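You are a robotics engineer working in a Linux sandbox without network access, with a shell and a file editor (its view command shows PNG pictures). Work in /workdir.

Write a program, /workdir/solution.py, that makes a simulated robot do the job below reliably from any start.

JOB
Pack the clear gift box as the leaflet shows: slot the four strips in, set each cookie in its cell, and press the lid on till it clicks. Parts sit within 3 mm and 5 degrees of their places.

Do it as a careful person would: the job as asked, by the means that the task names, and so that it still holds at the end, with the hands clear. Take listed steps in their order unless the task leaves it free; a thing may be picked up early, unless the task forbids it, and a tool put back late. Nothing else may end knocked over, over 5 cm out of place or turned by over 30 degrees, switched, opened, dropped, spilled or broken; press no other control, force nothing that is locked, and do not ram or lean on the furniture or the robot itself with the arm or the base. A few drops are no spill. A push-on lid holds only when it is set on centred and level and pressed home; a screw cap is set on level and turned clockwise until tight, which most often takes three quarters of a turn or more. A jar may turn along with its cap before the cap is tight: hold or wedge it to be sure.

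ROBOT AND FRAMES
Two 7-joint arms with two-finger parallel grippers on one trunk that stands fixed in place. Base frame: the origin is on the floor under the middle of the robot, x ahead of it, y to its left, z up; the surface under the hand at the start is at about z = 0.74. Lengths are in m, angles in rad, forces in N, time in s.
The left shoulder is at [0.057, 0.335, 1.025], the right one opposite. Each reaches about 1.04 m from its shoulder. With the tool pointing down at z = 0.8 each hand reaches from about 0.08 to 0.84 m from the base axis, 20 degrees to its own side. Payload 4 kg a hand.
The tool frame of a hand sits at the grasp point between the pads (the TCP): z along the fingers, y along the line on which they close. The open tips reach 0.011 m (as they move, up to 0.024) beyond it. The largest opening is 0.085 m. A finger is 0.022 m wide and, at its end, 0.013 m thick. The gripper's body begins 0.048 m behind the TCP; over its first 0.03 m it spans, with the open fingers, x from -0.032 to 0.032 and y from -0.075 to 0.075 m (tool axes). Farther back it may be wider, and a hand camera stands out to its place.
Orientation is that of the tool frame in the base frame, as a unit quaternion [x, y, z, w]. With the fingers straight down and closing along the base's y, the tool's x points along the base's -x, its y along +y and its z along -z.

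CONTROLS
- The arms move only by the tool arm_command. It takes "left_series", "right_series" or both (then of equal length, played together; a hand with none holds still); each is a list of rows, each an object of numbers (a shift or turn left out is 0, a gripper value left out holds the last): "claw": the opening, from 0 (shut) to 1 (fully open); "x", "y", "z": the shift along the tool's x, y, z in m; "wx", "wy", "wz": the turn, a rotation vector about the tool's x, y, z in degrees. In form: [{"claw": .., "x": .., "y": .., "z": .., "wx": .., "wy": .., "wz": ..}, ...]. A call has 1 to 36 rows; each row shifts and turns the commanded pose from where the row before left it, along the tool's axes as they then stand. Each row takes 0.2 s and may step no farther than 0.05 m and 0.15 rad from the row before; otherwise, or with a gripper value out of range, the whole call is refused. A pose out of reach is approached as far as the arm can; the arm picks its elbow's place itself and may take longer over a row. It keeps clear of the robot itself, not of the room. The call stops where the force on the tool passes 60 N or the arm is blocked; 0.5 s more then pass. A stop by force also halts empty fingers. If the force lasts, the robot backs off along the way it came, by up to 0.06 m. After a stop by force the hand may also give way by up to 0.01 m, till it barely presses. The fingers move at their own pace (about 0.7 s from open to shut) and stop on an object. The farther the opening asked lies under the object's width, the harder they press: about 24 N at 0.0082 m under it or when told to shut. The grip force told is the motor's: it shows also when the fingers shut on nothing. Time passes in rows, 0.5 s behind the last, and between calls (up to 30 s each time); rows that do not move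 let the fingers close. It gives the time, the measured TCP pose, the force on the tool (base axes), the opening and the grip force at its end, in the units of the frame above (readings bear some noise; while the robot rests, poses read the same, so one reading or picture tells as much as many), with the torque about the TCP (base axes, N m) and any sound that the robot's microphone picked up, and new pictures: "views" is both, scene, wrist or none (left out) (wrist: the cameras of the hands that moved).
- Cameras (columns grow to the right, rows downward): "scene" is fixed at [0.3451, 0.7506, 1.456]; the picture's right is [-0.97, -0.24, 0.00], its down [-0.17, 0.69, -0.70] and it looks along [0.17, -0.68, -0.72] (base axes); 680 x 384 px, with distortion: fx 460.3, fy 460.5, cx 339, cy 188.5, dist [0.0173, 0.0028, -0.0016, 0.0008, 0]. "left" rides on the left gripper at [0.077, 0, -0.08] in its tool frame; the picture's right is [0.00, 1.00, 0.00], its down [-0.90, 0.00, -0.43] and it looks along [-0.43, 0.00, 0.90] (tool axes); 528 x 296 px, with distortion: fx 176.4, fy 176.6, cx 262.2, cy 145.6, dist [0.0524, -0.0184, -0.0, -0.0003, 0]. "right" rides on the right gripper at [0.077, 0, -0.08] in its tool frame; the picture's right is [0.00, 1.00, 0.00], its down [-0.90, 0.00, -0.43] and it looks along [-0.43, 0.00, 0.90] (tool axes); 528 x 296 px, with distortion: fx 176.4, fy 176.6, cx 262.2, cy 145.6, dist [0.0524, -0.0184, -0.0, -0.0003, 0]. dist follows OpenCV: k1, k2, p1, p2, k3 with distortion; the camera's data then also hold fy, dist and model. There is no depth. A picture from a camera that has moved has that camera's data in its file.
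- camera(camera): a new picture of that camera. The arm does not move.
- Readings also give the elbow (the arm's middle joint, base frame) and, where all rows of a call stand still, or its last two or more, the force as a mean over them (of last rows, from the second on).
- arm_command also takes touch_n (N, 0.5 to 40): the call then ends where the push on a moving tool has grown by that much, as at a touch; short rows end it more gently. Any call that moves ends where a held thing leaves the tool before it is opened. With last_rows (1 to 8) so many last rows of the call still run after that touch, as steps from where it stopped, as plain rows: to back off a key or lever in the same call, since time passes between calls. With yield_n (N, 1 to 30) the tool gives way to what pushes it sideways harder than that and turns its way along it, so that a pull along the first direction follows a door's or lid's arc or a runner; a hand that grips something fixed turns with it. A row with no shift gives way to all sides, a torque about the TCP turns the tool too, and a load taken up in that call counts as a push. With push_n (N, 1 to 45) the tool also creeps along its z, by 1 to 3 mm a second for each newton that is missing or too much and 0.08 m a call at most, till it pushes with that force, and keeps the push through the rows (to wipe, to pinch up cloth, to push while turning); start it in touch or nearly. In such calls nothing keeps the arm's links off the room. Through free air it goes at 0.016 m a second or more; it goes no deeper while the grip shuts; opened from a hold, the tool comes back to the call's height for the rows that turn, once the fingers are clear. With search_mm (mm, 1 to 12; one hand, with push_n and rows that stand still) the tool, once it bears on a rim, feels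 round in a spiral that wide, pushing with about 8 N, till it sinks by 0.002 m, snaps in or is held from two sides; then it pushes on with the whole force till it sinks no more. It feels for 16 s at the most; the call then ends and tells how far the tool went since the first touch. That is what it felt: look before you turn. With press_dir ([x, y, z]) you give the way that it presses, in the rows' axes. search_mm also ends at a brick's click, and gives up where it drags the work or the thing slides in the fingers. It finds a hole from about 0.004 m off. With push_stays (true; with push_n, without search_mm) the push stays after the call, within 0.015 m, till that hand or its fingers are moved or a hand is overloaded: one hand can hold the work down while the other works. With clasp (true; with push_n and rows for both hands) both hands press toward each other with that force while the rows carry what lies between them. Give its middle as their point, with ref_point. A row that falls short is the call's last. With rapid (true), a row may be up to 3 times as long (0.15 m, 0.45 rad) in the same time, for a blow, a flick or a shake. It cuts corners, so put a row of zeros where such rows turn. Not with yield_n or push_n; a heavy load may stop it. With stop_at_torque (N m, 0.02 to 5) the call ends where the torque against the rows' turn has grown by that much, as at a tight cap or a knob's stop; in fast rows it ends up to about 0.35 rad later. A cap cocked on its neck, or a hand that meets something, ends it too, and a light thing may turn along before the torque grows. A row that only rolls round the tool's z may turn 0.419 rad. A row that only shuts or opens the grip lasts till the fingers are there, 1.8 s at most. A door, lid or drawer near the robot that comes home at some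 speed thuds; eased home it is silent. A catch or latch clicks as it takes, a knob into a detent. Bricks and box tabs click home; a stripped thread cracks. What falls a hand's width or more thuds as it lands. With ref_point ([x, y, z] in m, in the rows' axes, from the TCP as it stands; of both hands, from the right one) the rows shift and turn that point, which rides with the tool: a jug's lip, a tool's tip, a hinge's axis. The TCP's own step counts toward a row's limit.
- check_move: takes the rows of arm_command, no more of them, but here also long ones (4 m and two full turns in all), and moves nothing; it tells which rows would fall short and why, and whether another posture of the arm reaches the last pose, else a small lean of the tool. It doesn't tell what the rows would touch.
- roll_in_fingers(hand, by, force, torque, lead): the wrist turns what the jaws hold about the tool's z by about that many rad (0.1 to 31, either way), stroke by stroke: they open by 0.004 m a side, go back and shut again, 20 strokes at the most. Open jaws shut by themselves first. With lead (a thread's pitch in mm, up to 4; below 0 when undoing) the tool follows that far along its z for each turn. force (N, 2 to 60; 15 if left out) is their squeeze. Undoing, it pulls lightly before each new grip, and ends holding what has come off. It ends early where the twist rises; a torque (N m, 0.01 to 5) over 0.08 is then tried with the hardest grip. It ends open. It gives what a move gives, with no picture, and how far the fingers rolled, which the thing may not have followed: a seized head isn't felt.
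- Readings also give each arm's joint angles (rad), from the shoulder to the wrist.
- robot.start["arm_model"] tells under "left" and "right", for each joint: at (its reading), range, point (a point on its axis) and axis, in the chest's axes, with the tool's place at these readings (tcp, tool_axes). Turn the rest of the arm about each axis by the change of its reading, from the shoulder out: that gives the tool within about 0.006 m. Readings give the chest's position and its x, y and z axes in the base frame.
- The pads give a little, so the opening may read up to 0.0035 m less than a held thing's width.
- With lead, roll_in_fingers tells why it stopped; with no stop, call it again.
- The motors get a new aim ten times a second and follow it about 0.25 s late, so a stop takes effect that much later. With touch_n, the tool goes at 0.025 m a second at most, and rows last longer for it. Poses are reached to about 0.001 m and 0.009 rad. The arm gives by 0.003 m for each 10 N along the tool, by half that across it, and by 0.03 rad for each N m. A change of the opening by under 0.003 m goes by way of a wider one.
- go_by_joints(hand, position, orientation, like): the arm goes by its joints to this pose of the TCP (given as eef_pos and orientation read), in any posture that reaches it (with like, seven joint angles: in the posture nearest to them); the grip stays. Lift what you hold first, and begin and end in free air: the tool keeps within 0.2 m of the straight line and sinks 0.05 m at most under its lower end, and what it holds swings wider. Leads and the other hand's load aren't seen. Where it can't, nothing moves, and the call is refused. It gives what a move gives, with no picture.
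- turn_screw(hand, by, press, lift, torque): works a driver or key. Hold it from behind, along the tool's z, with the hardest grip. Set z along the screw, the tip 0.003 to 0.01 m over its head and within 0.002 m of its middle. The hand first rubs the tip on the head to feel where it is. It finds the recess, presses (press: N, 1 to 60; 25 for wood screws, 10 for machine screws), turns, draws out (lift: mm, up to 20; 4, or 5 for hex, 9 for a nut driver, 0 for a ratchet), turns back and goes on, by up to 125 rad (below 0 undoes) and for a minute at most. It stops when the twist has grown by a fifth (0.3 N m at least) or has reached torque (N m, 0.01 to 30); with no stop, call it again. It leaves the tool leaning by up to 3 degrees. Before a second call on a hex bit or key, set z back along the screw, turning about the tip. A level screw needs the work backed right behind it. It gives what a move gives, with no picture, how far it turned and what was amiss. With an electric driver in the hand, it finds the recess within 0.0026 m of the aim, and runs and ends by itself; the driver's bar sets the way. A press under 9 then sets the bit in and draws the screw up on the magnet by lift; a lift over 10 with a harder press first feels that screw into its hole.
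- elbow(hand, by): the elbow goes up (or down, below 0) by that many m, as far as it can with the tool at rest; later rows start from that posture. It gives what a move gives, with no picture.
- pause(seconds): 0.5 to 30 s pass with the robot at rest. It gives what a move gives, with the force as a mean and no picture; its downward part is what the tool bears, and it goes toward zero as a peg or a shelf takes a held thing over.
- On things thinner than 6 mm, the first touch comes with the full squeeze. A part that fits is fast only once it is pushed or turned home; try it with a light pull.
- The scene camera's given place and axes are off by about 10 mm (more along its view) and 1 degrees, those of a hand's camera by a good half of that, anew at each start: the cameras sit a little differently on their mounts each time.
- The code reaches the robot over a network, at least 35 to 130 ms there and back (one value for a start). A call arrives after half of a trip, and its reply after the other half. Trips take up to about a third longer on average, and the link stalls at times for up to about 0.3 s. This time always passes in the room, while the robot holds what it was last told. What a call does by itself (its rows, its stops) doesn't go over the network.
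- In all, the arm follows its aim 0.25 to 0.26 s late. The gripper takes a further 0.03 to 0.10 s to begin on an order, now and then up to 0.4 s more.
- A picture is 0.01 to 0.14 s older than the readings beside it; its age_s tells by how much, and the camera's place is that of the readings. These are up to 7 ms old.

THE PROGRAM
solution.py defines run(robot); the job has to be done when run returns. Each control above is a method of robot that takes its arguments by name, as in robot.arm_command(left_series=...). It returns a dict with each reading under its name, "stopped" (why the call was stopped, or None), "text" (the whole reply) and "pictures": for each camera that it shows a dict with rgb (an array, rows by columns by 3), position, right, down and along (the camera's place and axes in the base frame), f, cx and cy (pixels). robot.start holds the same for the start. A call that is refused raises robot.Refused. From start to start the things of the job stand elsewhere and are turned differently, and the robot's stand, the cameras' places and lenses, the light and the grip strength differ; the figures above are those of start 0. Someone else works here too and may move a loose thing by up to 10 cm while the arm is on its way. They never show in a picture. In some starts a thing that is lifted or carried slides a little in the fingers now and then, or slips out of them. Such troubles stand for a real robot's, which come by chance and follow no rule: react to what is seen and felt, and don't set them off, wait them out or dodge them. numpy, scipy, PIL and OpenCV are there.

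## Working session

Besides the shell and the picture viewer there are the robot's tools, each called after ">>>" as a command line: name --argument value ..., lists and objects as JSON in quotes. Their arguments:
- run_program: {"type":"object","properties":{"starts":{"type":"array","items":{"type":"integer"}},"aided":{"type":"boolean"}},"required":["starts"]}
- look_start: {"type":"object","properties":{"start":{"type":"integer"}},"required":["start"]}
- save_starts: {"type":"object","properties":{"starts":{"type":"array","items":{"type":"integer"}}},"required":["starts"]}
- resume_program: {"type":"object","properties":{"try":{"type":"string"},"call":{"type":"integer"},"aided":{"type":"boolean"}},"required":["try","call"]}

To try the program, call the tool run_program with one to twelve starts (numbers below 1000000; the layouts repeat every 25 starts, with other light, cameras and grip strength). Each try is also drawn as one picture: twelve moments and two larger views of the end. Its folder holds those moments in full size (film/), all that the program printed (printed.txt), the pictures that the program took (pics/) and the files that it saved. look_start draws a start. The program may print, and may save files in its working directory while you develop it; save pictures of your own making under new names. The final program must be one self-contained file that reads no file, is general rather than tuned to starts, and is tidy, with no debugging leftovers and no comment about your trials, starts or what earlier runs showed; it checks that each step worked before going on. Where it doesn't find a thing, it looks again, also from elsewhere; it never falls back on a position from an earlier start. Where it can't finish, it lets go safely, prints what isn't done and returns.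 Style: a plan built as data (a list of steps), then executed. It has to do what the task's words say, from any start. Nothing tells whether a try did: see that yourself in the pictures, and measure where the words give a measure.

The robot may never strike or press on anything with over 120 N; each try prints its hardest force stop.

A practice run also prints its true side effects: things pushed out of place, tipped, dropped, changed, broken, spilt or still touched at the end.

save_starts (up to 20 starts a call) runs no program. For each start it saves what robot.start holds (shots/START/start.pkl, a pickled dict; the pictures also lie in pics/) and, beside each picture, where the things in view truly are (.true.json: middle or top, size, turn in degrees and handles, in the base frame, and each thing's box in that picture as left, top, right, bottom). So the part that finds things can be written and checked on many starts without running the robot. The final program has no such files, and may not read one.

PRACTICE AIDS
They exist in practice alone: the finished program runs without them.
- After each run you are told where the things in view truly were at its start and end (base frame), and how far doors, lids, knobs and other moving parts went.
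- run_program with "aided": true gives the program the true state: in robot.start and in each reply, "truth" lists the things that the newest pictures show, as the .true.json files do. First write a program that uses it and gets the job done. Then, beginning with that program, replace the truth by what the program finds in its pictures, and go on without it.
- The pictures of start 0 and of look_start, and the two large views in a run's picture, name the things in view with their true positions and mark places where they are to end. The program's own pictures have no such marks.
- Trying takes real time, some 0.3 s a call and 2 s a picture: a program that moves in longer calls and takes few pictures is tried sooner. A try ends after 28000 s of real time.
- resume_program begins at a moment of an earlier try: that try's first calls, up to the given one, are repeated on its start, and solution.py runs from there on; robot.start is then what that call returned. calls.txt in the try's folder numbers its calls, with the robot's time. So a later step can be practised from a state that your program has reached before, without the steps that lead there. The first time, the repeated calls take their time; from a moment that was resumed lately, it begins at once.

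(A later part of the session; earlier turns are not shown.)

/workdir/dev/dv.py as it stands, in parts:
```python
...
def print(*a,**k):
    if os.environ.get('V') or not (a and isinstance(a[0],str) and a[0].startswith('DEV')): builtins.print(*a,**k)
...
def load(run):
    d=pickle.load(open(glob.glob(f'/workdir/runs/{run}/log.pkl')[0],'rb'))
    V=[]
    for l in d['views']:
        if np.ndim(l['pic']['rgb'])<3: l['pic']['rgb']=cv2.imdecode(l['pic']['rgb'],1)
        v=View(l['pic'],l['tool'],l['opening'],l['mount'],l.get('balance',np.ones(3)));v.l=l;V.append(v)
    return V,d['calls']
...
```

```bash
cd /workdir; for s in 318 321 315; do echo == $s; tail -n 45 runs/067_start$s/dev.txt | cut -c1-200; done; diff -r dev/src_v16 dev/src
```

```text
== 318
161 cookie white right [ 525.  -224.1] 0.0
163 sightings [ 0.72 -0.3 ] {'w': [], 'y': [[358, -415], [538, 27], [416, -54], [328, -135], [353, -217]], 'b': [[342, -63], [614, -257], [913, 147], [521, -131], [403, -142]], 'o': [[403, -142]]}
165 sightings [ 0.38 -0.02] {'w': [], 'y': [[358, -415], [532, 26], [329, -134], [415, -54], [353, -217]], 'b': [[614, -257], [521, -131], [913, 147], [343, -64], [403, -142]], 'o': [[403, -142]]}
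167 sightings [ 0.38 -0.22] {'w': [[530, -228]], 'y': [[358, -415], [532, 26], [415, -54], [329, -135], [353, -217]], 'b': [[611, -256], [521, -131], [913, 147], [343, -64], [403, -142]], 'o': [[403, 
169 cookie white right [ 529.6 -228. ] 0.0
171 cookie white right [ 529.6 -228. ] 0.0
173 cookie white right [ 529.6 -228. ] 0.0
175 sightings [ 0.64 -0.22] {'w': [[520, -228]], 'y': [[358, -415], [532, 26], [415, -54], [329, -135], [353, -217]], 'b': [[521, -130], [913, 147], [343, -64], [613, -256], [403, -142]], 'o': [[403, 
177 cookie overturned white right [ 524.2 -227.9] 1.0
179 hover 0 0.002 [-1.7  1. ] 1.0
181 grip overturned white cookie [ -0.5   0.3 -20.3  30.   -0.   -0. ] 0.0348 [ 0.6 -0.6 -0.1]
187 grip white cookie [ -0.2  -0.1 -18.9  -0.   -0.   -0. ] 0.0352 [-1.5  0.   1. ]
187 passed [-1.5  0.   1. ] 0.0348 [-0.4 -0.2  0.1 -0.5 -0.3 -0.4]
193 stands [ 0.2  0.4 -0.1] 0.99
194 drop (0, 0) 49 [ 1.5  1.2 -0.  -0.2  0.2  0. ] False
196 done set white
198 box [ 0.  -0.4  0.   0.1] 1.0 1.0 1.0
198 landed (0, 0) [0.8 0.4] 1.0
198 done centre white
200 cookie overturned yellow left [ 351.  -217.5] 1.0
202 hover 0 0.007 [-1.3 -1.4] 1.0
204 grip overturned yellow cookie [  0.3  -0.1 -20.1 -60.    0.   -0. ] 0.0352 [ 0.7  0.2 -0.1]
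210 grip yellow cookie [ -0.1   0.2 -19.1  -0.    0.   -0. ] 0.0349 [ 0.2 -0.8  0. ]
210 passed [ 0.2 -0.8  0. ] 0.0352 [-0.3 -0.5 -0.4  0.1  0.  -0.1]
216 stands [0.3 0.3 0. ] 0.92
217 drop (1, 0) 49 [ 0.3 -1.2  0.9  0.   0.2  0. ] False
219 done set yellow
221 box [-0.1  0.1  0.   0.5] 0.97 0.97 0.97
221 landed (1, 0) [ 0.1 -1.1] 1.0
221 done centre yellow
223 cookie overturned brown right [ 402.9 -141.9] 1.0
225 hover 0 0.019 [ 0.4 -0.2] 0.97
227 grip overturned brown cookie [ -0.3   0.3 -20.1  90.   -0.   -0. ] 0.0353 [ 0.5 -0.4  0.3]
233 grip brown cookie [ -0.1  -0.1 -19.3  -0.    0.   -0. ] 0.0 [ 0.   0.2 -0.1]
235 short [1.8 5.7 0.2]
236 short [ 1.2  4.2 -0.8]
236 set brown: the left arm fell short
237 short [ 3.8 -8.3  0.1]
239 short [ 1.5  7.  -0.4]
240 short [0.5 5.9 0.5]
244 set brown: the right arm fell short
245 short [-1.7 -3.8  2.9]
246 short [-0.8 -3.6  1.9]
246 take the hands away: the right arm fell short
254 Not done: set brown; centre brown
== 321
145 cookie white right [ 727.5 -302.4] 0.0
147 sightings [ 0.3 -0.3] {'w': [], 'y': [[528, 236], [533, -185], [674, 22], [678, -114], [403, -103]], 'b': [[811, -215], [558, -272], [789, 5], [727, -195]], 'o': [[637, -185]]}
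149 sightings [ 0.51 -0.3 ] {'w': [], 'y': [[494, -372], [528, 236], [533, -185], [674, 22], [678, -114], [403, -103]], 'b': [[811, -215], [789, 5], [558, -272], [727, -195]], 'o': [[637, -185]]}
151 sightings [ 0.72 -0.3 ] {'w': [], 'y': [[494, -372], [528, 236], [533, -184], [674, 22], [678, -114], [403, -103]], 'b': [[559, -273], [811, -215], [789, 5], [727, -195]], 'o': [[637, -185]]}
153 sightings [ 0.38 -0.02] {'w': [], 'y': [[494, -372], [528, 236], [532, -183], [674, 22], [678, -114], [403, -103]], 'b': [[559, -273], [811, -215], [789, 5], [727, -195]], 'o': [[637, -185]]}
155 sightings [ 0.38 -0.22] {'w': [], 'y': [[494, -372], [528, 236], [533, -184], [674, 22], [678, -114], [403, -103]], 'b': [[556, -271], [811, -215], [789, 5], [727, -195]], 'o': [[637, -185]]}
157 sightings [ 0.64 -0.22] {'w': [[730, -298]], 'y': [[494, -372], [528, 236], [674, 22], [534, -185], [678, -114], [403, -103]], 'b': [[810, -216], [789, 5], [558, -272], [727, -195]], 'o': [[637, -
159 cookie white right [ 730.4 -297.8] 0.0
161 cookie white right [ 730.4 -297.8] 0.0
163 cookie white right [ 730.4 -297.8] 0.0
165 sightings [ 0.64 -0.02] {'w': [], 'y': [[494, -372], [528, 236], [534, -184], [673, 21], [678, -114], [403, -103]], 'b': [[810, -216], [788, 5], [558, -272], [727, -195]], 'o': [[638, -185]]}
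167 cookie overturned white right [ 726.6 -295.2] 1.0
169 hover 0 0.002 [-0.8  1.1] 1.0
171 grip overturned white cookie [  0.   -0.1 -20.   45.   -0.    0. ] 0.0351 [-0.6  0.3 -0.3]
177 grip white cookie [  0.3  -0.2 -19.5   0.   -0.    0. ] 0.0339 [1.3 1.  0.8]
177 passed [1.3 1.  0.8] 0.0351 [ 0.9  1.   0.  -0.1  0.1 -0.3]
183 stands [-0.2  0.  -0. ] 1.0
184 drop (0, 0) 49 [-0.7  1.  -0.1  0.  -0.1  0.2] False
186 done set white
188 box [ 0.1 -0.3  0.  -0.5] 1.0 1.0 1.0
188 landed (0, 0) [-5.4  1.2] 1.0
190 slide [ 5.8 -0.8] 0.4 True
191 slid [ 6.2 -0.9  0.7 -0.1 -0.   0.2] [-0.3 -0.2  1.9] None
194 box [-0.1 -0.3  0.   0.3] 1.0 1.0 1.0
194 landed (0, 0) [-0.  0.] 1.0
194 done centre white
196 cookie overturned yellow left [ 403.3 -104.1] 1.0
198 hover 0 0.008 [ 1.  -1.9] 0.82
200 grip overturned yellow cookie [  -0.1    0.1  -19.6 -135.     0.     0. ] 0.0354 [ 0.7 -0.3  0.4]
206 grip yellow cookie [ -0.3  -0.3 -18.9  -0.   -0.    0. ] 0.0344 [-1.4  0.2 -0.1]
206 passed [-1.4  0.2 -0.1] 0.0354 [-0.3  0.  -0.7 -0.1 -0.3 -0.1]
212 stands [0.2 0.  0.2] 1.0
213 drop (1, 0) 49 [-0.7 -0.   0.1 -0.   0.1 -0.1] False
215 done set yellow
217 box [0.3 0.5 0.  0.4] 1.0 1.0 1.0
217 landed (1, 0) [-0.1 -0.2] 1.0
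217 done centre yellow
219 cookie overturned brown right [ 637.5 -185.4] 1.0
221 hover 0 0.003 [-0.  -0.2] 0.98
223 grip overturned brown cookie [  0.2   0.2 -19.7  75.    0.   -0. ] 0.0347 [ 0.6  0.1 -0.7]
229 grip brown cookie [  0.2   0.2 -19.1   0.   -0.    0. ] 0.0001 [-2.6 10.7  2.9]
233 set brown: the brown cookie is not between the fingers
238 grip brown cookie [  0.2  -0.3 -19.2   0.   -0.   -0. ] 0.0 [-2.5 10.   1.9]
242 set brown: the brown cookie is not between the fingers
247 Not done: set brown; centre brown
== 315
115 sightings [ 0.64 -0.22] {'w': [[540, -242]], 'y': [[470, -107], [534, -132], [784, -220], [377, -109]], 'b': [[605, -250], [440, -232]], 'o': [[442, -232]]}
117 cookie white right [ 540.  -241.9] 0.0
119 cookie white right [ 540.  -241.9] 0.0
121 cookie white right [ 540.  -241.9] 0.0
123 sightings [ 0.64 -0.02] {'w': [], 'y': [[471, -106], [534, -132], [784, -220], [377, -109]], 'b': [[606, -246], [788, -86], [664, 25], [440, -232]], 'o': [[442, -232]]}
126 sightings [0.68 0.14] {'w': [], 'y': [[471, -106], [534, -132], [784, -220], [377, -109]], 'b': [[606, -246], [788, -86], [664, 25], [440, -232]], 'o': [[442, -232]]}
128 sightings [0.38 0.18] {'w': [], 'y': [[471, -106], [534, -132], [784, -220], [377, -109]], 'b': [[606, -246], [788, -86], [664, 25], [440, -232]], 'o': [[442, -232]]}
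131 sightings [0.3  0.06] {'w': [], 'y': [[471, -106], [534, -132], [784, -220], [377, -109]], 'b': [[606, -246], [788, -86], [664, 25], [440, -232]], 'o': [[442, -232]]}
133 sightings [0.51 0.06] {'w': [], 'y': [[534, -132], [471, -106], [784, -220], [377, -109]], 'b': [[663, 26], [606, -246], [788, -86], [440, -232]], 'o': [[442, -232]]}
135 sightings [0.72 0.06] {'w': [], 'y': [[534, -132], [471, -106], [784, -220], [377, -109]], 'b': [[606, -246], [788, -86], [665, 26], [440, -232]], 'o': [[442, -232]]}
137 sightings [ 0.3  -0.12] {'w': [], 'y': [[535, -132], [471, -106], [784, -220], [377, -109]], 'b': [[606, -246], [788, -86], [665, 26], [440, -232]], 'o': [[442, -232]]}
139 sightings [ 0.51 -0.12] {'w': [[545, -247]], 'y': [[784, -220], [471, -106], [534, -132], [377, -109]], 'b': [[604, -247], [788, -86], [665, 26], [440, -232]], 'o': [[442, -230]]}
141 cookie white right [ 544.9 -246.8] 0.0
143 cookie white right [ 544.9 -246.8] 0.0
145 cookie white right [ 544.9 -246.8] 0.0
147 sightings [ 0.72 -0.12] {'w': [], 'y': [[534, -132], [471, -106], [786, -218], [377, -109]], 'b': [[607, -248], [665, 26], [790, -87], [440, -232]], 'o': [[442, -230]]}
149 sightings [ 0.3 -0.3] {'w': [], 'y': [[534, -132], [471, -106], [786, -218], [377, -109]], 'b': [[607, -248], [665, 26], [790, -87], [440, -232]], 'o': [[442, -230]]}
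151 sightings [ 0.51 -0.3 ] {'w': [[545, -238]], 'y': [[534, -132], [471, -106], [786, -218], [377, -109]], 'b': [[604, -250], [665, 26], [790, -87], [440, -232]], 'o': [[442, -230]]}
153 cookie white right [ 545.4 -238.1] 0.0
155 cookie white right [ 545.4 -238.1] 0.0
157 cookie white right [ 545.4 -238.1] 0.0
159 sightings [ 0.72 -0.3 ] {'w': [], 'y': [[534, -132], [471, -106], [786, -218], [377, -109]], 'b': [[607, -250], [665, 26], [790, -87], [440, -232]], 'o': [[442, -230]]}
161 sightings [ 0.38 -0.02] {'w': [], 'y': [[533, -132], [786, -218], [471, -106], [377, -109]], 'b': [[607, -250], [665, 26], [790, -87], [440, -232]], 'o': [[442, -230]]}
163 sightings [ 0.38 -0.22] {'w': [[550, -242]], 'y': [[533, -132], [786, -218], [471, -106], [377, -109]], 'b': [[604, -249], [665, 26], [790, -87], [440, -232]], 'o': [[442, -230]]}
165 cookie white right [ 550.1 -241.8] 0.0
167 cookie white right [ 550.1 -241.8] 0.0
169 cookie white right [ 543.2 -240.9] 1.0
171 hover 0 0.001 [ 3.9 -5.2] 0.62
173 grip white cookie [  0.3   0.2 -19.9  52.5   0.    0. ] 0.0344 [ 0.5 -0.8 -0.1]
176 stands [ 0.1 -0.2 -0. ] 0.97
177 drop (0, 0) 49 [ 0.7 -0.4  0.9 -0.2  0.  -0.1] False
179 done set white
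181 box [-0.   0.1  0.  -2. ] 1.0 1.0 1.0
181 landed (0, 0) [-0.6 -3.4] 0.0
183 landed (0, 0) [-0.7 -3.6] 0.0
185 landed (0, 0) [-0.9 -3.6] 0.0
187 landed (0, 0) [-0.9 -3.6] 0.0
187 centre white: no upright white cookie shows in its cell
190 box [ 0. -0.  0.  0.] 1.0 1.0 1.0
190 landed (0, 0) [-0.6 -3.5] 0.0
192 landed (0, 0) [-0.7 -3.3] 0.0
194 landed (0, 0) [-0.9 -3.6] 0.0
196 landed (0, 0) [-0.8 -3.4] 0.0
196 centre white: no upright white cookie shows in its cell
197 Not done: centre white; set yellow; centre yellow; set brown; centre brown
diff -r dev/src_v16/a_core.py dev/src/a_core.py
41a42,45
> class Missing(Setback):
>     """A thing did not show from any of the lookouts."""
> 
> 
diff -r dev/src_v16/d_cookies.py dev/src/d_cookies.py
10a11,12
> OVERTURNED = "overturned "
> MEETING = np.array([0.48, -0.04, 1.2])
40c42,44
< LEAST_AGREEMENT = {"white": 0.72, "yellow": 0.55, "brown": 0.55}
---
> COOKIES.update({OVERTURNED + kind: Shape(lathe((17, 13), (15.4, 26)), cookie.contrast)
>                 for kind, cookie in COOKIES.items()})
> LEAST_AGREEMENT = {**dict.fromkeys(COOKIES, 0.55), "white": 0.72}
49a54,60
> def looks_flat(view, pose):
>     """Whether a light cookie's top is evenly lit from its middle to its edge, as only its underside is."""
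>     rings = np.array([ring(r * MM, COOKIE_HEIGHT) for r in (0.5, 2, 6, 10, 13)])
>     shades = view.colours(view.pixels(carry(pose, rings)))[0][..., 1].mean(1)
>     return 0.93 * shades.max() < shades.min() and shades.max() < 235
> 
> 
51c62
<     """Which cookie stands at a pose, by the colour of its dome and the mark on its top."""
---
>     """Which cookie stands at a pose, and which way up, by its colour and the mark on its top."""
58,61c69,73
<     if yellowness(flank) > 0.19 and redness(flank) < 0.05 and mark.min() < 0.95:
<         return "yellow"
<     if flank[1] < 0.5 * light and mark.max() > 2:
<         return "brown"
---
>     way_up = OVERTURNED if looks_flat(view, pose) else ""
>     if yellowness(flank) > 0.19 and redness(flank) < 0.05 and (way_up or mark.min() < 0.95):
>         return way_up + "yellow"
>     if flank[1] < 0.5 * light and not 1.3 < mark.max() < 2:
>         return "brown" if mark.max() > 2 else OVERTURNED + "brown"
63c75
<         return "white"
---
>         return way_up + "white"
125a138,142
> 
> 
> def sideways(hand):
>     """A cookie's pose for passing it on: its axis points at a hand, whose fingers go between the other's."""
>     return pose_of(*MEETING, (1 + hand.side) * QUARTER, -QUARTER / 2, QUARTER)
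diff -r dev/src_v16/f_packer.py dev/src/f_packer.py
349c349
<         raise Setback(f"no {kind} cookie was found")
---
>         raise Missing(f"no {kind} cookie was found")
373a374,402
>     def turn_cookie(self, kind, seat):
>         """Pass an overturned cookie to the other hand, which takes it from the side of its dome."""
>         def pinch(hand, pitch, distance):
>             return compose(sideways(hand), pinch_pose([0, 0, distance], 0, pitch))
> 
>         def hanging(hand):
>             return pose_of(*MEETING[:2], TABLE + 0.28, hand.side * QUARTER)
> 
>         holder, other = self.hand, self.left if self.hand is self.right else self.right
>         pitch = least_pitch(other, seat)
>         if not np.isfinite(pitch):
>             raise Setback("the cell is out of the other hand's reach")
>         holder.travel(hanging(holder))
>         try:
>             holder.go(pinch(holder, holder.load.source[4], 0))
>             other.go(pinch(other, pitch, 0.06), opening=COOKIE_OPENING)
>             other.go(pinch(other, pitch, -MM), step=0.01)
>             other.close_on(f"{kind} cookie", sideways(other), COOKIE_WIDTH)
>             print("DEV passed", other.force, holder.opening, f(other.pose - other.aim))
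>             other.load.source = release_pose(self.box, seat, pinch_yaws(other, seat, pitch)[0], pitch, None)
>             self.sightings[kind].append(self.sightings[OVERTURNED + kind].pop())
>             holder, other = other, holder
>         finally:
>             self.hand = holder
>             other.release(COOKIE_OPENING)
>             other.go(compose(other.aim, pose_of(z=0.06)), step=0.02)
>             other.park()
>             holder.go(hanging(holder))
> 
383c412,417
<             self.pick_cookie(kind, self.seat(cell))
---
>             try:
>                 self.pick_cookie(kind, self.seat(cell))
>             except Missing:
>                 self.pick_cookie(OVERTURNED + kind, self.seat(cell))
>         if self.hand.load.name.startswith(OVERTURNED):
>             self.turn_cookie(kind, self.seat(cell))
```

View /workdir/runs/067_start315/film.png

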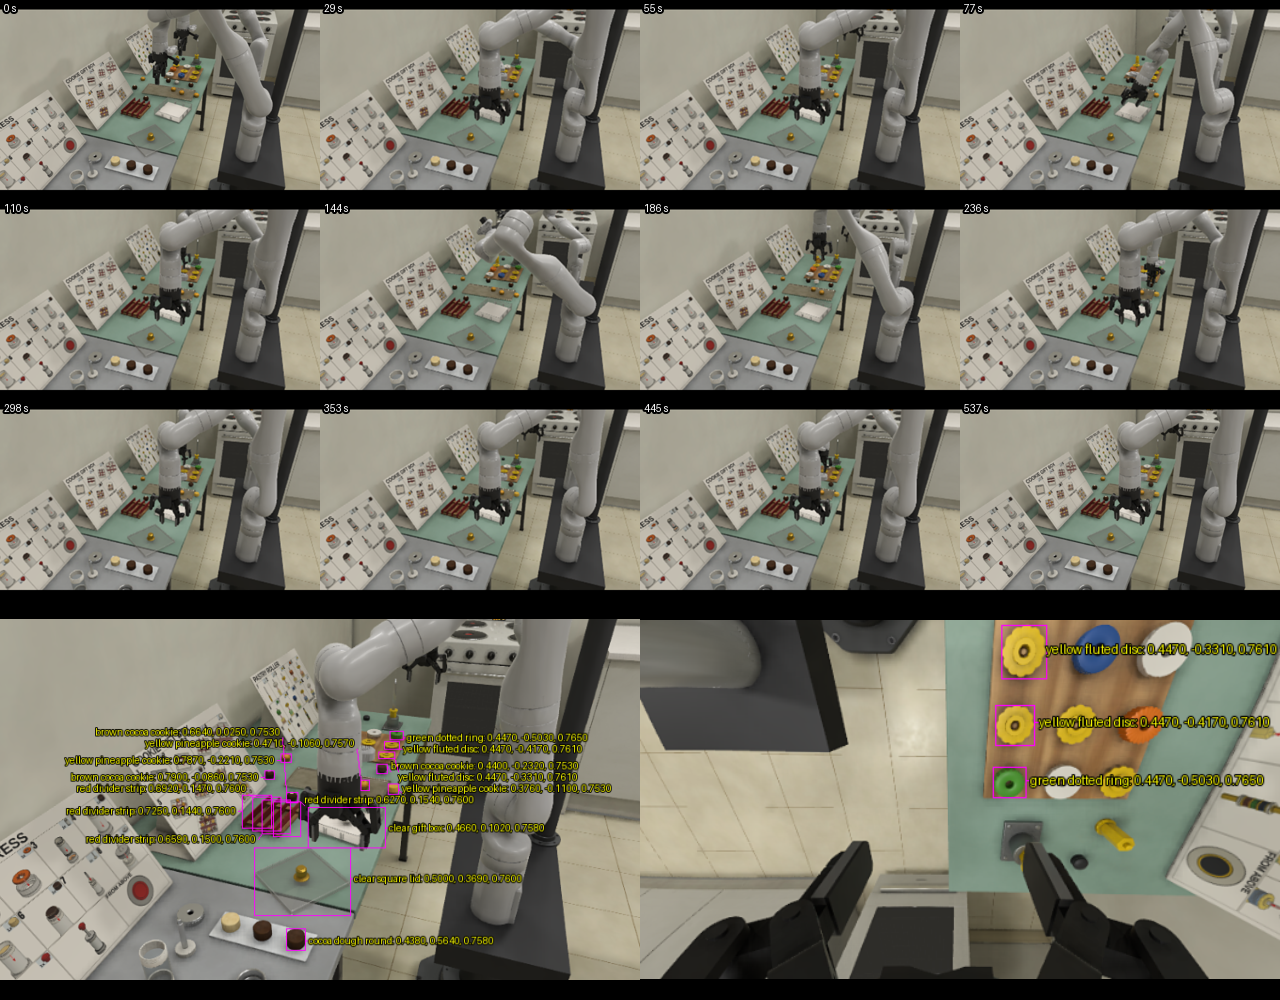

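```bash
cd /workdir/dev; cat > h1.py <<'E'
import pickle, numpy as np, sys
from scipy.spatial.transform import Rotation as R
np.set_printoptions(precision=3, suppress=True, linewidth=200)
for s, rng in ((318, list(range(204,214))+list(range(227,247))), (321, list(range(200,210))+list(range(223,240)))):
    L = pickle.load(open(f"../runs/067_start{s}/log.pkl","rb"))
    print("==", s)
    for i in rng:
        n,k,r = L["calls"][i-1]
        ser = {a:len(b) for a,b in k.items() if a.endswith("series")}
        out = [i, n[:4], ser, str(r.get("stopped"))[:30]]
        for h in ("left","right"):
            z = R.from_quat(r[h+"_orientation"]).as_matrix()
            out += [h[0], np.array(r[h+"_eef_pos"]), z[:,2], "w%.3f"%r[h+"_grip_width"], np.round(r[h+"_wrist_force"],0)]
        print(*out)
E
python h1.py; sed -n '/def least_pitch/,/^def release_pose/p' src/*.py; sed -n '/def pinch_pose/,/^$/p' src/*.py; sed -n '/    def go(/,/    def close_on/p' src/*.py
```

```text
== 318
204 arm_ {'left_series': 1} None l [ 0.35  -0.218  0.772] [-0.001  0.002 -1.   ] w0.035 [ 1.  0. -0.] r [ 0.36  -0.459  1.001] [-0.004  0.001 -1.   ] w0.050 [1. 0. 2.]
205 arm_ {'left_series': 10} None l [ 0.351 -0.218  0.835] [-0.001  0.002 -1.   ] w0.035 [ 0. -0.  0.] r [ 0.36  -0.459  1.001] [-0.004  0.001 -1.   ] w0.050 [0. 0. 0.]
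206 arm_ {'left_series': 14} None l [ 0.479 -0.04   1.021] [ 0.001  0.001 -1.   ] w0.035 [ 0.  0. -1.] r [ 0.36  -0.459  1.001] [-0.004  0.001 -1.   ] w0.050 [ 0. -0. -0.]
207 arm_ {'left_series': 24} None l [ 0.48  -0.021  1.2  ] [ 0.002 -1.    -0.005] w0.035 [ 0. -0. -1.] r [ 0.36  -0.459  1.001] [-0.004  0.001 -1.   ] w0.050 [-0. -0.  0.]
208 arm_ {'right_series': 24} None l [ 0.48  -0.021  1.2  ] [ 0.002 -1.    -0.005] w0.035 [-0.  1. -0.] r [ 0.481 -0.12   1.201] [0.002 1.    0.001] w0.050 [-0. -1.  0.]
209 arm_ {'right_series': 13} None l [ 0.48  -0.021  1.2  ] [ 0.002 -1.    -0.005] w0.035 [ 1. -1. -0.] r [ 0.48  -0.059  1.199] [0.001 1.    0.001] w0.050 [-0. -1.  0.]
210 arm_ {'right_series': 1} None l [ 0.48  -0.021  1.2  ] [ 0.002 -1.    -0.005] w0.035 [ 0. -0. -0.] r [ 0.48  -0.06   1.199] [-0.002  1.    -0.001] w0.035 [ 0. -1.  0.]
211 arm_ {'left_series': 1} None l [ 0.48  -0.021  1.2  ] [ 0.002 -1.     0.002] w0.050 [1. 0. 0.] r [ 0.48  -0.06   1.199] [-0.002  1.    -0.001] w0.035 [-0.  0. -0.]
212 arm_ {'left_series': 10} None l [0.48  0.039 1.2  ] [ 0.002 -1.     0.002] w0.050 [ 1.  0. -0.] r [ 0.48  -0.06   1.199] [-0.002  1.    -0.001] w0.035 [-0.  0. -0.]
213 arm_ {'left_series': 24} None l [0.361 0.521 0.999] [ 0.001 -0.001 -1.   ] w0.050 [-0. -0.  1.] r [ 0.48  -0.06   1.199] [-0.002  1.    -0.001] w0.035 [-0. -1.  0.]
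227 arm_ {'right_series': 1} None l [0.36  0.521 0.999] [ 0.001 -0.001 -1.   ] w0.050 [0. 0. 1.] r [ 0.402 -0.143  0.773] [ 0.     0.003 -1.   ] w0.035 [ 0. -0.  0.]
228 arm_ {'right_series': 10} None l [0.36  0.521 0.999] [ 0.001 -0.001 -1.   ] w0.050 [-0.  0.  0.] r [ 0.402 -0.142  0.834] [-0.     0.003 -1.   ] w0.035 [-0. -0. -0.]
229 arm_ {'right_series': 12} None l [0.36  0.521 0.999] [ 0.001 -0.001 -1.   ] w0.050 [-0. -1.  0.] r [ 0.481 -0.041  1.02 ] [ 0.     0.003 -1.   ] w0.035 [-0.  0. -0.]
230 arm_ {'right_series': 24} None l [0.36  0.521 0.999] [ 0.001 -0.001 -1.   ] w0.050 [ 0. -0.  0.] r [ 0.48 -0.06  1.2 ] [-0.004  1.    -0.002] w0.035 [ 0. -0.  0.]
231 arm_ {'left_series': 24} None l [0.479 0.04  1.2  ] [-0.004 -1.    -0.005] w0.050 [ 0. -0. -0.] r [ 0.48 -0.06  1.2 ] [-0.004  1.    -0.002] w0.035 [-0. -1.  1.]
232 arm_ {'left_series': 13} None l [ 0.48 -0.02  1.2 ] [ 0.002 -1.     0.002] w0.050 [ 0. -0. -0.] r [ 0.48 -0.06  1.2 ] [-0.004  1.    -0.002] w0.035 [0. 0. 0.]
233 arm_ {'left_series': 1} stopped in row 1 (left hand):  l [ 0.482 -0.014  1.2  ] [ 0.008 -1.     0.008] w0.000 [ 0.  0. -0.] r [ 0.484 -0.066  1.199] [ 0.006  1.    -0.001] w0.035 [-0. -0. -1.]
234 arm_ {'left_series': 1} None l [ 0.482 -0.014  1.2  ] [ 0.008 -1.     0.008] w0.050 [-0. -1. -0.] r [ 0.484 -0.066  1.199] [ 0.006  1.    -0.001] w0.035 [-0. -0.  0.]
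235 arm_ {'left_series': 9} None l [0.482 0.045 1.2  ] [ 0.008 -1.     0.008] w0.050 [ 0. -1. -1.] r [ 0.484 -0.066  1.199] [ 0.006  1.    -0.001] w0.035 [-0.  0.  1.]
236 arm_ {'left_series': 7} None l [0.481 0.043 1.199] [ 0.008 -1.     0.008] w0.050 [-0. -0.  0.] r [ 0.484 -0.066  1.199] [ 0.006  1.    -0.001] w0.035 [-1. -1.  0.]
237 arm_ {'right_series': 24} None l [0.484 0.049 1.198] [ 0.019 -1.    -0.001] w0.050 [ 3.  7. -2.] r [ 0.484 -0.048  1.02 ] [ 0.014  0.02  -1.   ] w0.035 [-4. -6.  1.]
238 arm_ {'right_series': 7} None l [0.485 0.051 1.197] [ 0.022 -1.    -0.006] w0.050 [ 3. 12. -2.] r [ 0.482 -0.043  1.019] [-0.003  0.028 -1.   ] w0.035 [ -2. -11.   1.]
239 arm_ {'right_series': 24} None l [0.48  0.044 1.199] [ 0.006 -1.     0.007] w0.050 [-0.  0. -0.] r [ 0.481 -0.053  1.2  ] [ 0.001  1.    -0.02 ] w0.035 [ 0. -0. -0.]
240 arm_ {'right_series': 7} None l [0.48  0.044 1.199] [ 0.006 -1.     0.007] w0.050 [-0. -0. -0.] r [ 0.48  -0.054  1.2  ] [-0.001  1.    -0.02 ] w0.035 [ 1. -0. -1.]
241 arm_ {'left_series': 1} None l [0.48  0.044 1.199] [ 0.006 -1.     0.007] w0.050 [ 1. -0.  1.] r [ 0.48  -0.054  1.2  ] [-0.001  1.    -0.02 ] w0.035 [ 0. -0.  0.]
242 arm_ {'left_series': 9} None l [0.48  0.104 1.2  ] [ 0.006 -1.     0.007] w0.050 [ 0.  1. -1.] r [ 0.48  -0.054  1.2  ] [-0.001  1.    -0.02 ] w0.035 [-0.  1.  0.]
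243 arm_ {'left_series': 25} None l [0.359 0.52  0.999] [ 0.003 -0.003 -1.   ] w0.050 [ 0.  0. -0.] r [ 0.481 -0.054  1.2  ] [-0.003  1.    -0.022] w0.035 [ 0. -0. -1.]
244 arm_ {'right_series': 24} None l [0.359 0.52  0.999] [ 0.003 -0.003 -1.   ] w0.050 [-0.  1.  0.] r [ 0.479 -0.041  1.018] [-0.01  -0.018 -1.   ] w0.035 [ 1. -0.  0.]
245 arm_ {'right_series': 13} None l [0.359 0.52  0.999] [ 0.003 -0.003 -1.   ] w0.050 [-0.  1.  1.] r [ 0.401 -0.146  0.805] [-0.01  -0.018 -1.   ] w0.035 [-0.  1. -0.]
246 arm_ {'right_series': 7} None l [0.359 0.52  0.999] [ 0.003 -0.003 -1.   ] w0.050 [0. 0. 1.] r [ 0.402 -0.146  0.804] [-0.01  -0.018 -1.   ] w0.035 [ 0. -0. -0.]
== 321
200 arm_ {'left_series': 1} None l [ 0.403 -0.104  0.772] [-0.001 -0.002 -1.   ] w0.035 [ 1. -0.  0.] r [ 0.361 -0.459  1.   ] [-0.004  0.001 -1.   ] w0.050 [-0.  1. -0.]
201 arm_ {'left_series': 10} None l [ 0.404 -0.104  0.834] [-0.001 -0.002 -1.   ] w0.035 [ 0.  0. -1.] r [ 0.361 -0.459  1.   ] [-0.004  0.001 -1.   ] w0.050 [ 0. -1. -0.]
202 arm_ {'left_series': 12} None l [ 0.48 -0.04  1.02] [-0.     0.006 -1.   ] w0.035 [ 0.  0. -0.] r [ 0.361 -0.459  1.   ] [-0.004  0.001 -1.   ] w0.050 [-0.  1. -0.]
203 arm_ {'left_series': 24} None l [ 0.479 -0.02   1.2  ] [-0.003 -1.     0.   ] w0.035 [ 0. -0. -1.] r [ 0.361 -0.459  1.   ] [-0.004  0.001 -1.   ] w0.050 [ 0. -1.  0.]
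204 arm_ {'right_series': 24} None l [ 0.479 -0.02   1.2  ] [-0.003 -1.     0.   ] w0.035 [ 0.  0. -0.] r [ 0.481 -0.12   1.2  ] [ 0.003  1.    -0.003] w0.050 [ 0. -1.  1.]
205 arm_ {'right_series': 13} None l [ 0.479 -0.02   1.2  ] [-0.003 -1.     0.   ] w0.035 [ 0. -0. -0.] r [ 0.481 -0.059  1.2  ] [ 0.001  1.    -0.002] w0.050 [1. 0. 0.]
206 arm_ {'right_series': 1} None l [ 0.48 -0.02  1.2 ] [-0.002 -1.     0.002] w0.035 [2. 2. 3.] r [ 0.48  -0.059  1.199] [ 0.001  1.    -0.002] w0.034 [-1.  0. -0.]
207 arm_ {'left_series': 1} None l [ 0.479 -0.021  1.2  ] [-0.002 -1.     0.002] w0.050 [0. 0. 1.] r [ 0.481 -0.059  1.2  ] [0.003 1.    0.   ] w0.034 [0. 0. 0.]
208 arm_ {'left_series': 10} None l [0.479 0.04  1.2  ] [-0.002 -1.     0.002] w0.050 [-0. -0. -0.] r [ 0.481 -0.059  1.2  ] [0.003 1.    0.   ] w0.034 [-0. -1.  0.]
209 arm_ {'left_series': 24} None l [0.359 0.521 1.   ] [-0.001  0.004 -1.   ] w0.050 [ 1.  1. -0.] r [ 0.481 -0.059  1.2  ] [0.003 1.    0.   ] w0.034 [ 0. -0.  0.]
223 arm_ {'right_series': 1} None l [0.359 0.521 1.   ] [-0.001  0.004 -1.   ] w0.050 [-0.  0.  1.] r [ 0.637 -0.185  0.772] [-0.004  0.001 -1.   ] w0.035 [ 1.  0. -1.]
224 arm_ {'right_series': 10} None l [0.359 0.521 1.   ] [-0.001  0.004 -1.   ] w0.050 [-0.  0.  0.] r [ 0.637 -0.185  0.836] [-0.004  0.001 -1.   ] w0.035 [-0. -0. -0.]
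225 arm_ {'right_series': 14} None l [0.358 0.521 1.   ] [-0.001  0.004 -1.   ] w0.050 [ 0. -0.  0.] r [ 0.48 -0.04  1.02] [ 0.     0.003 -1.   ] w0.035 [ 0. -1.  1.]
226 arm_ {'right_series': 24} None l [0.358 0.521 1.   ] [-0.001  0.004 -1.   ] w0.050 [ 0. -0. -0.] r [ 0.481 -0.06   1.2  ] [-0.001  1.     0.001] w0.035 [ 0.  0. -0.]
227 arm_ {'left_series': 24} None l [0.48  0.041 1.199] [ 0.001 -1.    -0.003] w0.050 [ 0. -0.  0.] r [ 0.481 -0.06   1.2  ] [-0.001  1.     0.001] w0.035 [-1. -1. -1.]
228 arm_ {'left_series': 13} None l [ 0.481 -0.021  1.2  ] [ 0.001 -1.    -0.003] w0.050 [0. 0. 0.] r [ 0.48 -0.06  1.2 ] [-0.001  1.     0.001] w0.035 [ 0. -0. -0.]
229 arm_ {'left_series': 1} None l [ 0.482 -0.016  1.201] [ 0.004 -1.     0.   ] w0.000 [-3. 11.  3.] r [ 0.485 -0.067  1.199] [ 0.008  1.    -0.002] w0.035 [  2. -10.  -4.]
230 arm_ {'left_series': 1} None l [ 0.481 -0.021  1.2  ] [ 0. -1.  0.] w0.051 [ 0. -0.  1.] r [ 0.481 -0.06   1.2  ] [-0.001  1.     0.001] w0.035 [ 0. -0. -0.]
231 arm_ {'left_series': 9} None l [0.479 0.038 1.2  ] [-0.001 -1.    -0.002] w0.051 [-1.  1. -1.] r [ 0.481 -0.06   1.2  ] [-0.001  1.     0.001] w0.035 [1. 0. 0.]
232 arm_ {'left_series': 24} None l [0.359 0.522 1.001] [-0.     0.003 -1.   ] w0.051 [ 1.  1. -1.] r [ 0.481 -0.06   1.2  ] [-0.001  1.     0.001] w0.035 [ 0.  1. -0.]
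233 arm_ {'right_series': 24} None l [0.359 0.522 1.001] [-0.     0.003 -1.   ] w0.050 [-1. -1.  0.] r [ 0.479 -0.04   1.02 ] [-0.004 -0.001 -1.   ] w0.035 [ 0.  0. -0.]
234 arm_ {'right_series': 7} None l [0.359 0.522 1.001] [-0.     0.003 -1.   ] w0.050 [-0. -0. -0.] r [ 0.48 -0.04  1.02] [-0.004 -0.001 -1.   ] w0.035 [ 0. -0.  0.]
235 arm_ {'right_series': 24} None l [0.359 0.522 1.001] [-0.     0.003 -1.   ] w0.050 [-1. -1.  0.] r [ 0.481 -0.06   1.2  ] [-0.001  1.    -0.001] w0.035 [-0.  1. -0.]
236 arm_ {'left_series': 24} None l [0.481 0.04  1.2  ] [-0.003 -1.    -0.001] w0.050 [-1. -0.  0.] r [ 0.481 -0.06   1.199] [-0.002  1.    -0.002] w0.035 [ 0. -0.  0.]
237 arm_ {'left_series': 13} None l [ 0.48  -0.021  1.201] [-0.003 -1.    -0.001] w0.050 [ 1. -1.  0.] r [ 0.481 -0.06   1.2  ] [-0.001  1.    -0.001] w0.035 [-0.  0.  0.]
238 arm_ {'left_series': 1} None l [ 0.483 -0.015  1.201] [ 0.013 -1.    -0.001] w0.000 [-2. 10.  2.] r [ 0.484 -0.066  1.199] [0.008 1.    0.001] w0.035 [  2. -10.  -2.]
239 arm_ {'left_series': 1} None l [ 0.48 -0.02  1.2 ] [ 0.002 -1.    -0.002] w0.051 [-0. -0.  0.] r [ 0.481 -0.06   1.2  ] [0.001 1.    0.001] w0.035 [-0.  0.  0.]
def least_pitch(hand, *places):
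    """The smallest pitch with which a hand has a choice of yaws at all of some places."""
    fitting = (pitch for pitch in PINCH_PITCHES if all(len(pinch_yaws(hand, place, pitch)) > 4 for place in places))
    return next(fitting, -np.inf)


def sideways(hand):
    """A cookie's pose for passing it on: its axis points at a hand, whose fingers go between the other's."""
    return pose_of(*MEETING, (1 + hand.side) * QUARTER, -QUARTER / 2, QUARTER)


def clutter(view, cookie, yaw):
    """How many edges there are where the open fingers would come down beside a cookie."""
    rgb, free, _ = view.chart(pose_of(*cookie[:2], TABLE + 10 * MM, yaw), 44 * MM, 2 * MM)
    shade = np.log(rgb + 25)
    edges = np.hypot(*(np.linalg.norm(np.gradient(shade, axis=axis), axis=2) for axis in (0, 1))) * free
    return np.clip(edges[14:31, np.r_[:11, 34:45]] - 0.04, 0, 0.15).mean()


def release_pose(box, seat, yaw, pitch, held):
def pinch_pose(place, yaw, pitch, held=None):
    """The hand's pose that brings a cookie's waist to a place."""
    pose = pose_of(*place[:3], yaw, pitch)
    return np.r_[carry(pose, -(pinch_point(pitch) if held is None else held)), pose[3:]]

    def go(self, *targets, **options):
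        for way in (targets, targets[-1:]):
            if not self.move(*way, **options):
                raise Setback(f"the {self.name} arm was stopped: {self.stopped}")
            if np.linalg.norm((self.pose - targets[-1])[:3]) < 4 * MM:
                return
            print("DEV short", np.round((self.pose - targets[-1])[:3] * 1000, 1))
        self.cramped = True
        raise Setback(f"the {self.name} arm fell short")

    def travel(self, target, **options):
        """Go to a pose by way of the height at which the fingers clear everything."""
        stops = [at_height(self.aim, TRAVEL)] if self.aim[2] < TRAVEL - 5 * MM else []
        stops += [at_height(target, TRAVEL)] if target[2] < TRAVEL - 5 * MM else []
        self.go(*map(self.leaning, stops), target, **options)

    def rise(self):
        if self.aim[2] < TRAVEL - 5 * MM:
            self.go(self.leaning(at_height(self.aim, TRAVEL)), step=0.02)

    def lower(self, pose, z, touch, step=1.5 * MM):
        """Go down over a pose to a height, stopping at a touch; gives how far above it the hand ends."""
        if not self.move(at_height(pose, z), step=step, touch_n=touch) and "row's line" not in self.stopped:
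            raise Setback(f"the {self.name} arm was stopped: {self.stopped}")
        return self.pose[2] - z

    def grip(self, opening):
        self.command([{"claw": float(opening / WIDEST)}])

    def holds(self):
        return self.load is not None and abs(self.opening - self.load.width) < min(self.load.width / 2, 5 * MM)

    def check_load(self):
        if not self.holds():
            raise Setback(f"the {self.load.name} is not between the fingers")

    def close_on(self, name, pose, width):
```

```bash
cd /workdir/dev; sed -n 300,470p src/f_packer.py; sed -n 40,145p src/d_cookies.py
```

```text
        hand.release(14 * MM)

    def press_strip(self, turn, side):
        """Press on a slotted strip with a fingertip, and feel that it is down."""
        hand = self.hand
        top = compose(self.box, groove(turn, side))
        top[3] = nearest_angle(top[3], hand.pose[3], np.pi)
        top = compose(top, pose_of(0, 6 * MM, fingertip(0)))
        hand.travel(at_height(top, top[2] + 14 * MM), opening=0)
        gap = hand.lower(top, top[2] - 4 * MM, touch=5) - 4 * MM
        print("DEV pressed", round(gap * 1000, 1), hand.force)
        if abs(gap) > 2.5 * MM:
            hand.rise()
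            self.see_box()
            raise Setback("the strip's top is not at its height")

    # ------------------------------------------------------------ cookies

    def sight(self, kind, cookie, agreement):
        """Note where a cookie was seen; the surest sighting comes last."""
        known = [item for item in self.sightings[kind] if apart(item[0], cookie) > 0.025]
        self.sightings[kind] = sorted(known + [(cookie, agreement)], key=lambda item: item[1])

    def survey_cookies(self):
        """Look for cookies from the next lookout."""
        spot, height = next(self.survey)
        view = self.use(self.right if spot[1] < 0.1 else self.left).look_down(spot, height)
        for kind in COOKIES:
            for cookie, agreement in spot_cookies(view, kind, self.box, 0.27):
                self.sight(kind, cookie, agreement)
        print("DEV sightings", spot, {k[0]: [f(c)[:2].round().astype(int).tolist() for c, a in v] for k, v in self.sightings.items()})

    def find_cookie(self, kind, seat):
        """Bring the better hand over a cookie of a kind; gives the cookie's pose and the view of it."""
        for _ in range(len(SURVEY) + 1):
            while self.sightings[kind]:
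                cookie, agreement = self.sightings[kind].pop()
                hand = self.use(max((self.hand, self.left, self.right), key=lambda h: least_pitch(h, cookie, seat)))
                for height in (0.2, 0.18, 0.23):
                    view = hand.look_down(cookie, height, COOKIE_OPENING)
                    near = [pose for pose, _ in spot_cookies(view, kind, self.box, 0.15)]
                    if not near and agreement < 0.8:
                        break
                    cookie = min(near, key=lambda pose: apart(pose, view.eye), default=cookie)
                    print("DEV cookie", kind, hand.name, f(cookie)[:2], round(fit_cookie(view, kind, cookie)[1], 2))
                    if near and apart(cookie, view.eye) < 0.015:
                        self.sight(kind, cookie, 2.0)
                        return cookie, view
            self.survey_cookies()
        raise Missing(f"no {kind} cookie was found")

    def pick_cookie(self, kind, seat):
        cookie, view = self.find_cookie(kind, seat)
        hand = self.hand
        least = least_pitch(hand, cookie, seat)
        choices = [(clutter(view, cookie, yaw) - 0.02 * pitch + 0.001 * abs(yaw - hand.pose[3]), yaw, pitch)
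                   for pitch in PINCH_PITCHES[PINCH_PITCHES <= least][:3] if np.isfinite(least)
                   for yaw in pinch_yaws(hand, cookie, pitch)]
        if not choices:
            raise Setback(f"the {kind} cookie is out of reach")
        _, yaw, pitch = min(choices)
        waist = at_height(cookie, TABLE + COOKIE_WAIST)
        grasp = pinch_pose(waist, yaw, pitch)
        above = at_height(grasp, grasp[2] + 35 * MM)
        hand.travel(above)
        again, agreement = fit_cookie(hand.look(), kind, cookie)
        print("DEV hover", round(pitch / DEG), round(min(choices)[0], 3), f(again - cookie)[:2], round(agreement, 2))
        if agreement < 0.4 or apart(again, cookie) > 7.5 * MM:
            if apart(self.find_cookie(kind, seat)[0], cookie) > 2 * MM:
                raise Setback(f"the {kind} cookie is no longer where it was seen")
            self.use(hand).travel(above)
        self.astray = True
        hand.take(f"{kind} cookie", waist, COOKIE_WIDTH, grasp)

    def turn_cookie(self, kind, seat):
        """Pass an overturned cookie to the other hand, which takes it from the side of its dome."""
        def pinch(hand, pitch, distance):
            return compose(sideways(hand), pinch_pose([0, 0, distance], 0, pitch))

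        def hanging(hand):
            return pose_of(*MEETING[:2], TABLE + 0.28, hand.side * QUARTER)

        holder, other = self.hand, self.left if self.hand is self.right else self.right
        pitch = least_pitch(other, seat)
        if not np.isfinite(pitch):
            raise Setback("the cell is out of the other hand's reach")
        holder.travel(hanging(holder))
        try:
            holder.go(pinch(holder, holder.load.source[4], 0))
            other.go(pinch(other, pitch, 0.06), opening=COOKIE_OPENING)
            other.go(pinch(other, pitch, -MM), step=0.01)
            other.close_on(f"{kind} cookie", sideways(other), COOKIE_WIDTH)
            print("DEV passed", other.force, holder.opening, f(other.pose - other.aim))
            other.load.source = release_pose(self.box, seat, pinch_yaws(other, seat, pitch)[0], pitch, None)
            self.sightings[kind].append(self.sightings[OVERTURNED + kind].pop())
            holder, other = other, holder
        finally:
            self.hand = holder
            other.release(COOKIE_OPENING)
            other.go(compose(other.aim, pose_of(z=0.06)), step=0.02)
            other.park()
            holder.go(hanging(holder))

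    def seat(self, cell):
        return compose(self.box, pose_of(*np.array(cell) * CELL))

    def set_cookie(self, kind, cell):
        """Set a cookie of a kind into a cell of the box, unless one has slipped into it already."""
        if not self.hand.load:
            self.scattered |= self.astray
            if self.scattered and fit_cookie(self.see_box(), kind, self.seat(cell))[1] > BOXED_AGREEMENT:
                return
            try:
                self.pick_cookie(kind, self.seat(cell))
            except Missing:
                self.pick_cookie(OVERTURNED + kind, self.seat(cell))
        if self.hand.load.name.startswith(OVERTURNED):
            self.turn_cookie(kind, self.seat(cell))
        hand, seat = self.hand, self.seat(cell)
        pitch, waist = hand.load.source[4], hand.load.held[:3] * [1, 0, 1]
        poses = [release_pose(self.box, seat, yaw, pitch, waist) for yaw in pinch_yaws(hand, seat, pitch)]
        if not poses:
            hand.put_back()
            raise Setback("the cell is out of reach")
        pose = min(poses, key=lambda pose: pose[2] + 0.001 * abs(pose[3] - hand.pose[3]))
        self.approach_box(at_height(pose, pose[2] + 22 * MM))
        gap = hand.lower(pose, pose[2], touch=3, step=4 * MM)
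        print("DEV drop", cell, round((pose[2] - FLOOR) * 1000), f(hand.pose - pose), hand.stopped is not None)
        if gap > 4 * MM:
            raise Setback("the cookie met something over its cell")
        self.sightings[kind].pop()
        self.astray = False
        hand.release(42 * MM)

    def measure_cookie(self, view, kind, cell):
        """The pose of the cookie in a cell, from a view of the box or else from right over the cell."""
        for height in (0.2, 0.17, 0.23, None):
            cookie, agreement = fit_cookie(view, kind, self.seat(cell))
            print("DEV landed", cell, f(cookie - self.seat(cell))[:2], round(agreement, 2))
            if agreement > BOXED_AGREEMENT:
                return fit([view], [BOXED_COOKIES[kind]], cookie, [0.002, 0.002, 0, 0, 0, 0], (3, 2.5))[0]
            if height:
                view = self.hand.look_down(self.seat(cell), height)
        raise Setback(f"no upright {kind} cookie shows in its cell")

    def slide_cookie(self, cookie, seat):
        """Lay the fingertips on a cookie's dome and slide it to the middle of its cell."""
        top = compose(seat, pose_of(*np.clip(local(seat, cookie[:3])[:2], -2.5 * MM, 2.5 * MM), COOKIE_HEIGHT))
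        hand = self.use(min((self.hand, self.left, self.right), key=lambda h: abs(h.overreach(at_height(top, TRAVEL)))))
        hand.drag(top, seat - cookie, SLIDE_OPENING, QUARTER)

    def centre_cookies(self, slack, *cells):
        """See that the cookies in some cells sit in the middle of them, and slide those that do not."""
        for _ in range(3):
            view = self.see_box()
            cookies = [(self.measure_cookie(view, kind, cell), self.seat(cell)) for kind, cell in cells]
            astray = [pair for pair in cookies if apart(*pair) > slack]
            if not astray:
                return
            for cookie, seat in astray:
                self.slide_cookie(cookie, seat)
        raise Setback("a cookie does not stay in the middle of its cell")

    # ------------------------------------------------------------ the lid

    def pick_lid(self):
        hand = self.hand
        lid = self.search("lid", self.box + pose_of(0, 0.2), lambda view, around: spot_lid(view, around, self.box))
        lid[3] = hand.yaws(lid, lid[3], QUARTER)[0]
        hand.travel(compose(lid, pose_of(z=0.06)), opening=45 * MM)
        view = hand.look()
           "yellow": Shape(dome(16.4, 15.5), yellow_on_other),
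           "brown": Shape(dome(17.2), dark_on_light)}
COOKIES.update({OVERTURNED + kind: Shape(lathe((17, 13), (15.4, 26)), cookie.contrast)
                for kind, cookie in COOKIES.items()})
LEAST_AGREEMENT = {**dict.fromkeys(COOKIES, 0.55), "white": 0.72}
BOXED_AGREEMENT = 0.57
BOXED_COOKIES = {**COOKIES, "white": Shape(dome(16.6), cream_on_grey)}


def ring(radius, z, count=24):
    turns = np.linspace(0, 2 * np.pi, count, endpoint=False)
    return np.c_[radius * np.cos(turns), radius * np.sin(turns), np.full(count, z)]


def looks_flat(view, pose):
    """Whether a light cookie's top is evenly lit from its middle to its edge, as only its underside is."""
    rings = np.array([ring(r * MM, COOKIE_HEIGHT) for r in (0.5, 2, 6, 10, 13)])
    shades = view.colours(view.pixels(carry(pose, rings)))[0][..., 1].mean(1)
    return 0.93 * shades.max() < shades.min() and shades.max() < 235


def kind_of(view, pose):
    """Which cookie stands at a pose, and which way up, by its colour and the mark on its top."""
    flank, free = view.colours(view.pixels(carry(pose, ring(10 * MM, 22 * MM))))
    top = view.colours(view.pixels(carry(pose, np.vstack([ring(r * MM, COOKIE_HEIGHT) for r in (0.5, 2, 3.5)]))))[0]
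    flank, light = np.median(flank, axis=0), np.median(view.rgb[..., 1])
    mark = top[:, 1] / (flank[1] + 1)
    if free.mean() < 0.8:
        return None
    way_up = OVERTURNED if looks_flat(view, pose) else ""
    if yellowness(flank) > 0.19 and redness(flank) < 0.05 and (way_up or mark.min() < 0.95):
        return way_up + "yellow"
    if flank[1] < 0.5 * light and not 1.3 < mark.max() < 2:
        return "brown" if mark.max() > 2 else OVERTURNED + "brown"
    if yellowness(flank) < 0.08 and abs(redness(flank)) < 0.05 and flank[1] > 0.8 * light and mark.min() > 0.85:
        return way_up + "white"
    return None


def round_things(view, half):
    """Poses near the point under a camera at which something of a cookie's size stands out."""
    step = 2 * MM
    rgb, free, points = view.chart(pose_of(*view.eye[:2], TABLE + 17 * MM), half, step)
    shade = cv2.GaussianBlur(np.log(rgb + 25), (0, 0), 1)
    steps = []
    for way in ring(1, 0, 16)[:, :2]:
        inner, edge, outer = (np.roll(shade, np.int32(np.round(-way * radius * MM / step)), (0, 1))
                              for radius in (11, 17, 23))
        steps.append(np.maximum(np.linalg.norm(inner - outer, axis=2), np.linalg.norm(inner - edge, axis=2)))
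    score = cv2.GaussianBlur(np.sort(steps, axis=0)[1:7].mean(0), (0, 0), 1.5) * free
    peaks = (score == cv2.dilate(score, np.ones((13, 13)))) & (score > 0.06)
    peaks &= np.linalg.norm((points - view.eye)[..., :2], axis=2) < half - 24 * MM
    return [pose_of(*point[:2], COOKIE_FOOT) for point in points[peaks]]


def fit_cookie(view, kind, guess):
    """The pose of a cookie of a kind near a guess, and how well it agrees with the view."""
    shape = COOKIES[kind]
    _, pixels, normals = outline(view, shape, guess)
    shifts = block(np.arange(-10.5, 11, 1.5), np.arange(-10.5, 11, 1.5), (0,)) * MM
    pixels = pixels + (view.pixels(guess[:3] + shifts) - view.pixels(guess[:3]))[:, None]
    contrast = shape.contrast(view.colours(pixels - normals)[0], view.colours(pixels + normals)[0])
    scores = np.clip(contrast, -1, 3).sum(1) / max(len(normals), 20)
    if scores.max() < 0.6:
        return guess, 0.0
    guess = guess + pose_of(*shifts[scores.argmax()])
    pose, agreement = fit([view], [shape], guess, [0.004, 0.004, 0, 0, 0, 0], (3, 2.5), swell=1.3)
    return pose, agreement * (kind_of(view, pose) == kind)


def spot_cookies(view, kind, box, half):
    """The cookies of a kind that a view shows outside the box: their poses, and how sure each is."""
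    fits = [fit_cookie(view, kind, guess) for guess in round_things(view, half) if not in_box(box, guess[:3])]
    return [(pose, sure) for pose, sure in fits if sure > LEAST_AGREEMENT[kind] and pose[1] < COOKIE_BOUND]


def pinch_point(pitch):
    """Where a cookie's waist lies in the hand: close to the tips, and to their lower corner."""
    return np.array([-9 * MM * np.sin(pitch), 0, 3 * MM - fingertip(COOKIE_WIDTH)])


def pinch_pose(place, yaw, pitch, held=None):
    """The hand's pose that brings a cookie's waist to a place."""
    pose = pose_of(*place[:3], yaw, pitch)
    return np.r_[carry(pose, -(pinch_point(pitch) if held is None else held)), pose[3:]]


def pinch_yaws(hand, place, pitch):
    """The yaws with which a hand at a pitch reaches a cookie on the table, and gets there."""
    def reached(yaw):
        return all(hand.reaches(pinch_pose([*place[:2], TABLE + z], yaw, pitch)) for z in (COOKIE_WAIST, 70 * MM))
    return list(filter(reached, hand.yaws(place, 0.0, 7.5 * DEG)))


def least_pitch(hand, *places):
    """The smallest pitch with which a hand has a choice of yaws at all of some places."""
    fitting = (pitch for pitch in PINCH_PITCHES if all(len(pinch_yaws(hand, place, pitch)) > 4 for place in places))
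    return next(fitting, -np.inf)


def sideways(hand):
    """A cookie's pose for passing it on: its axis points at a hand, whose fingers go between the other's."""
    return pose_of(*MEETING, (1 + hand.side) * QUARTER, -QUARTER / 2, QUARTER)


def clutter(view, cookie, yaw):
```

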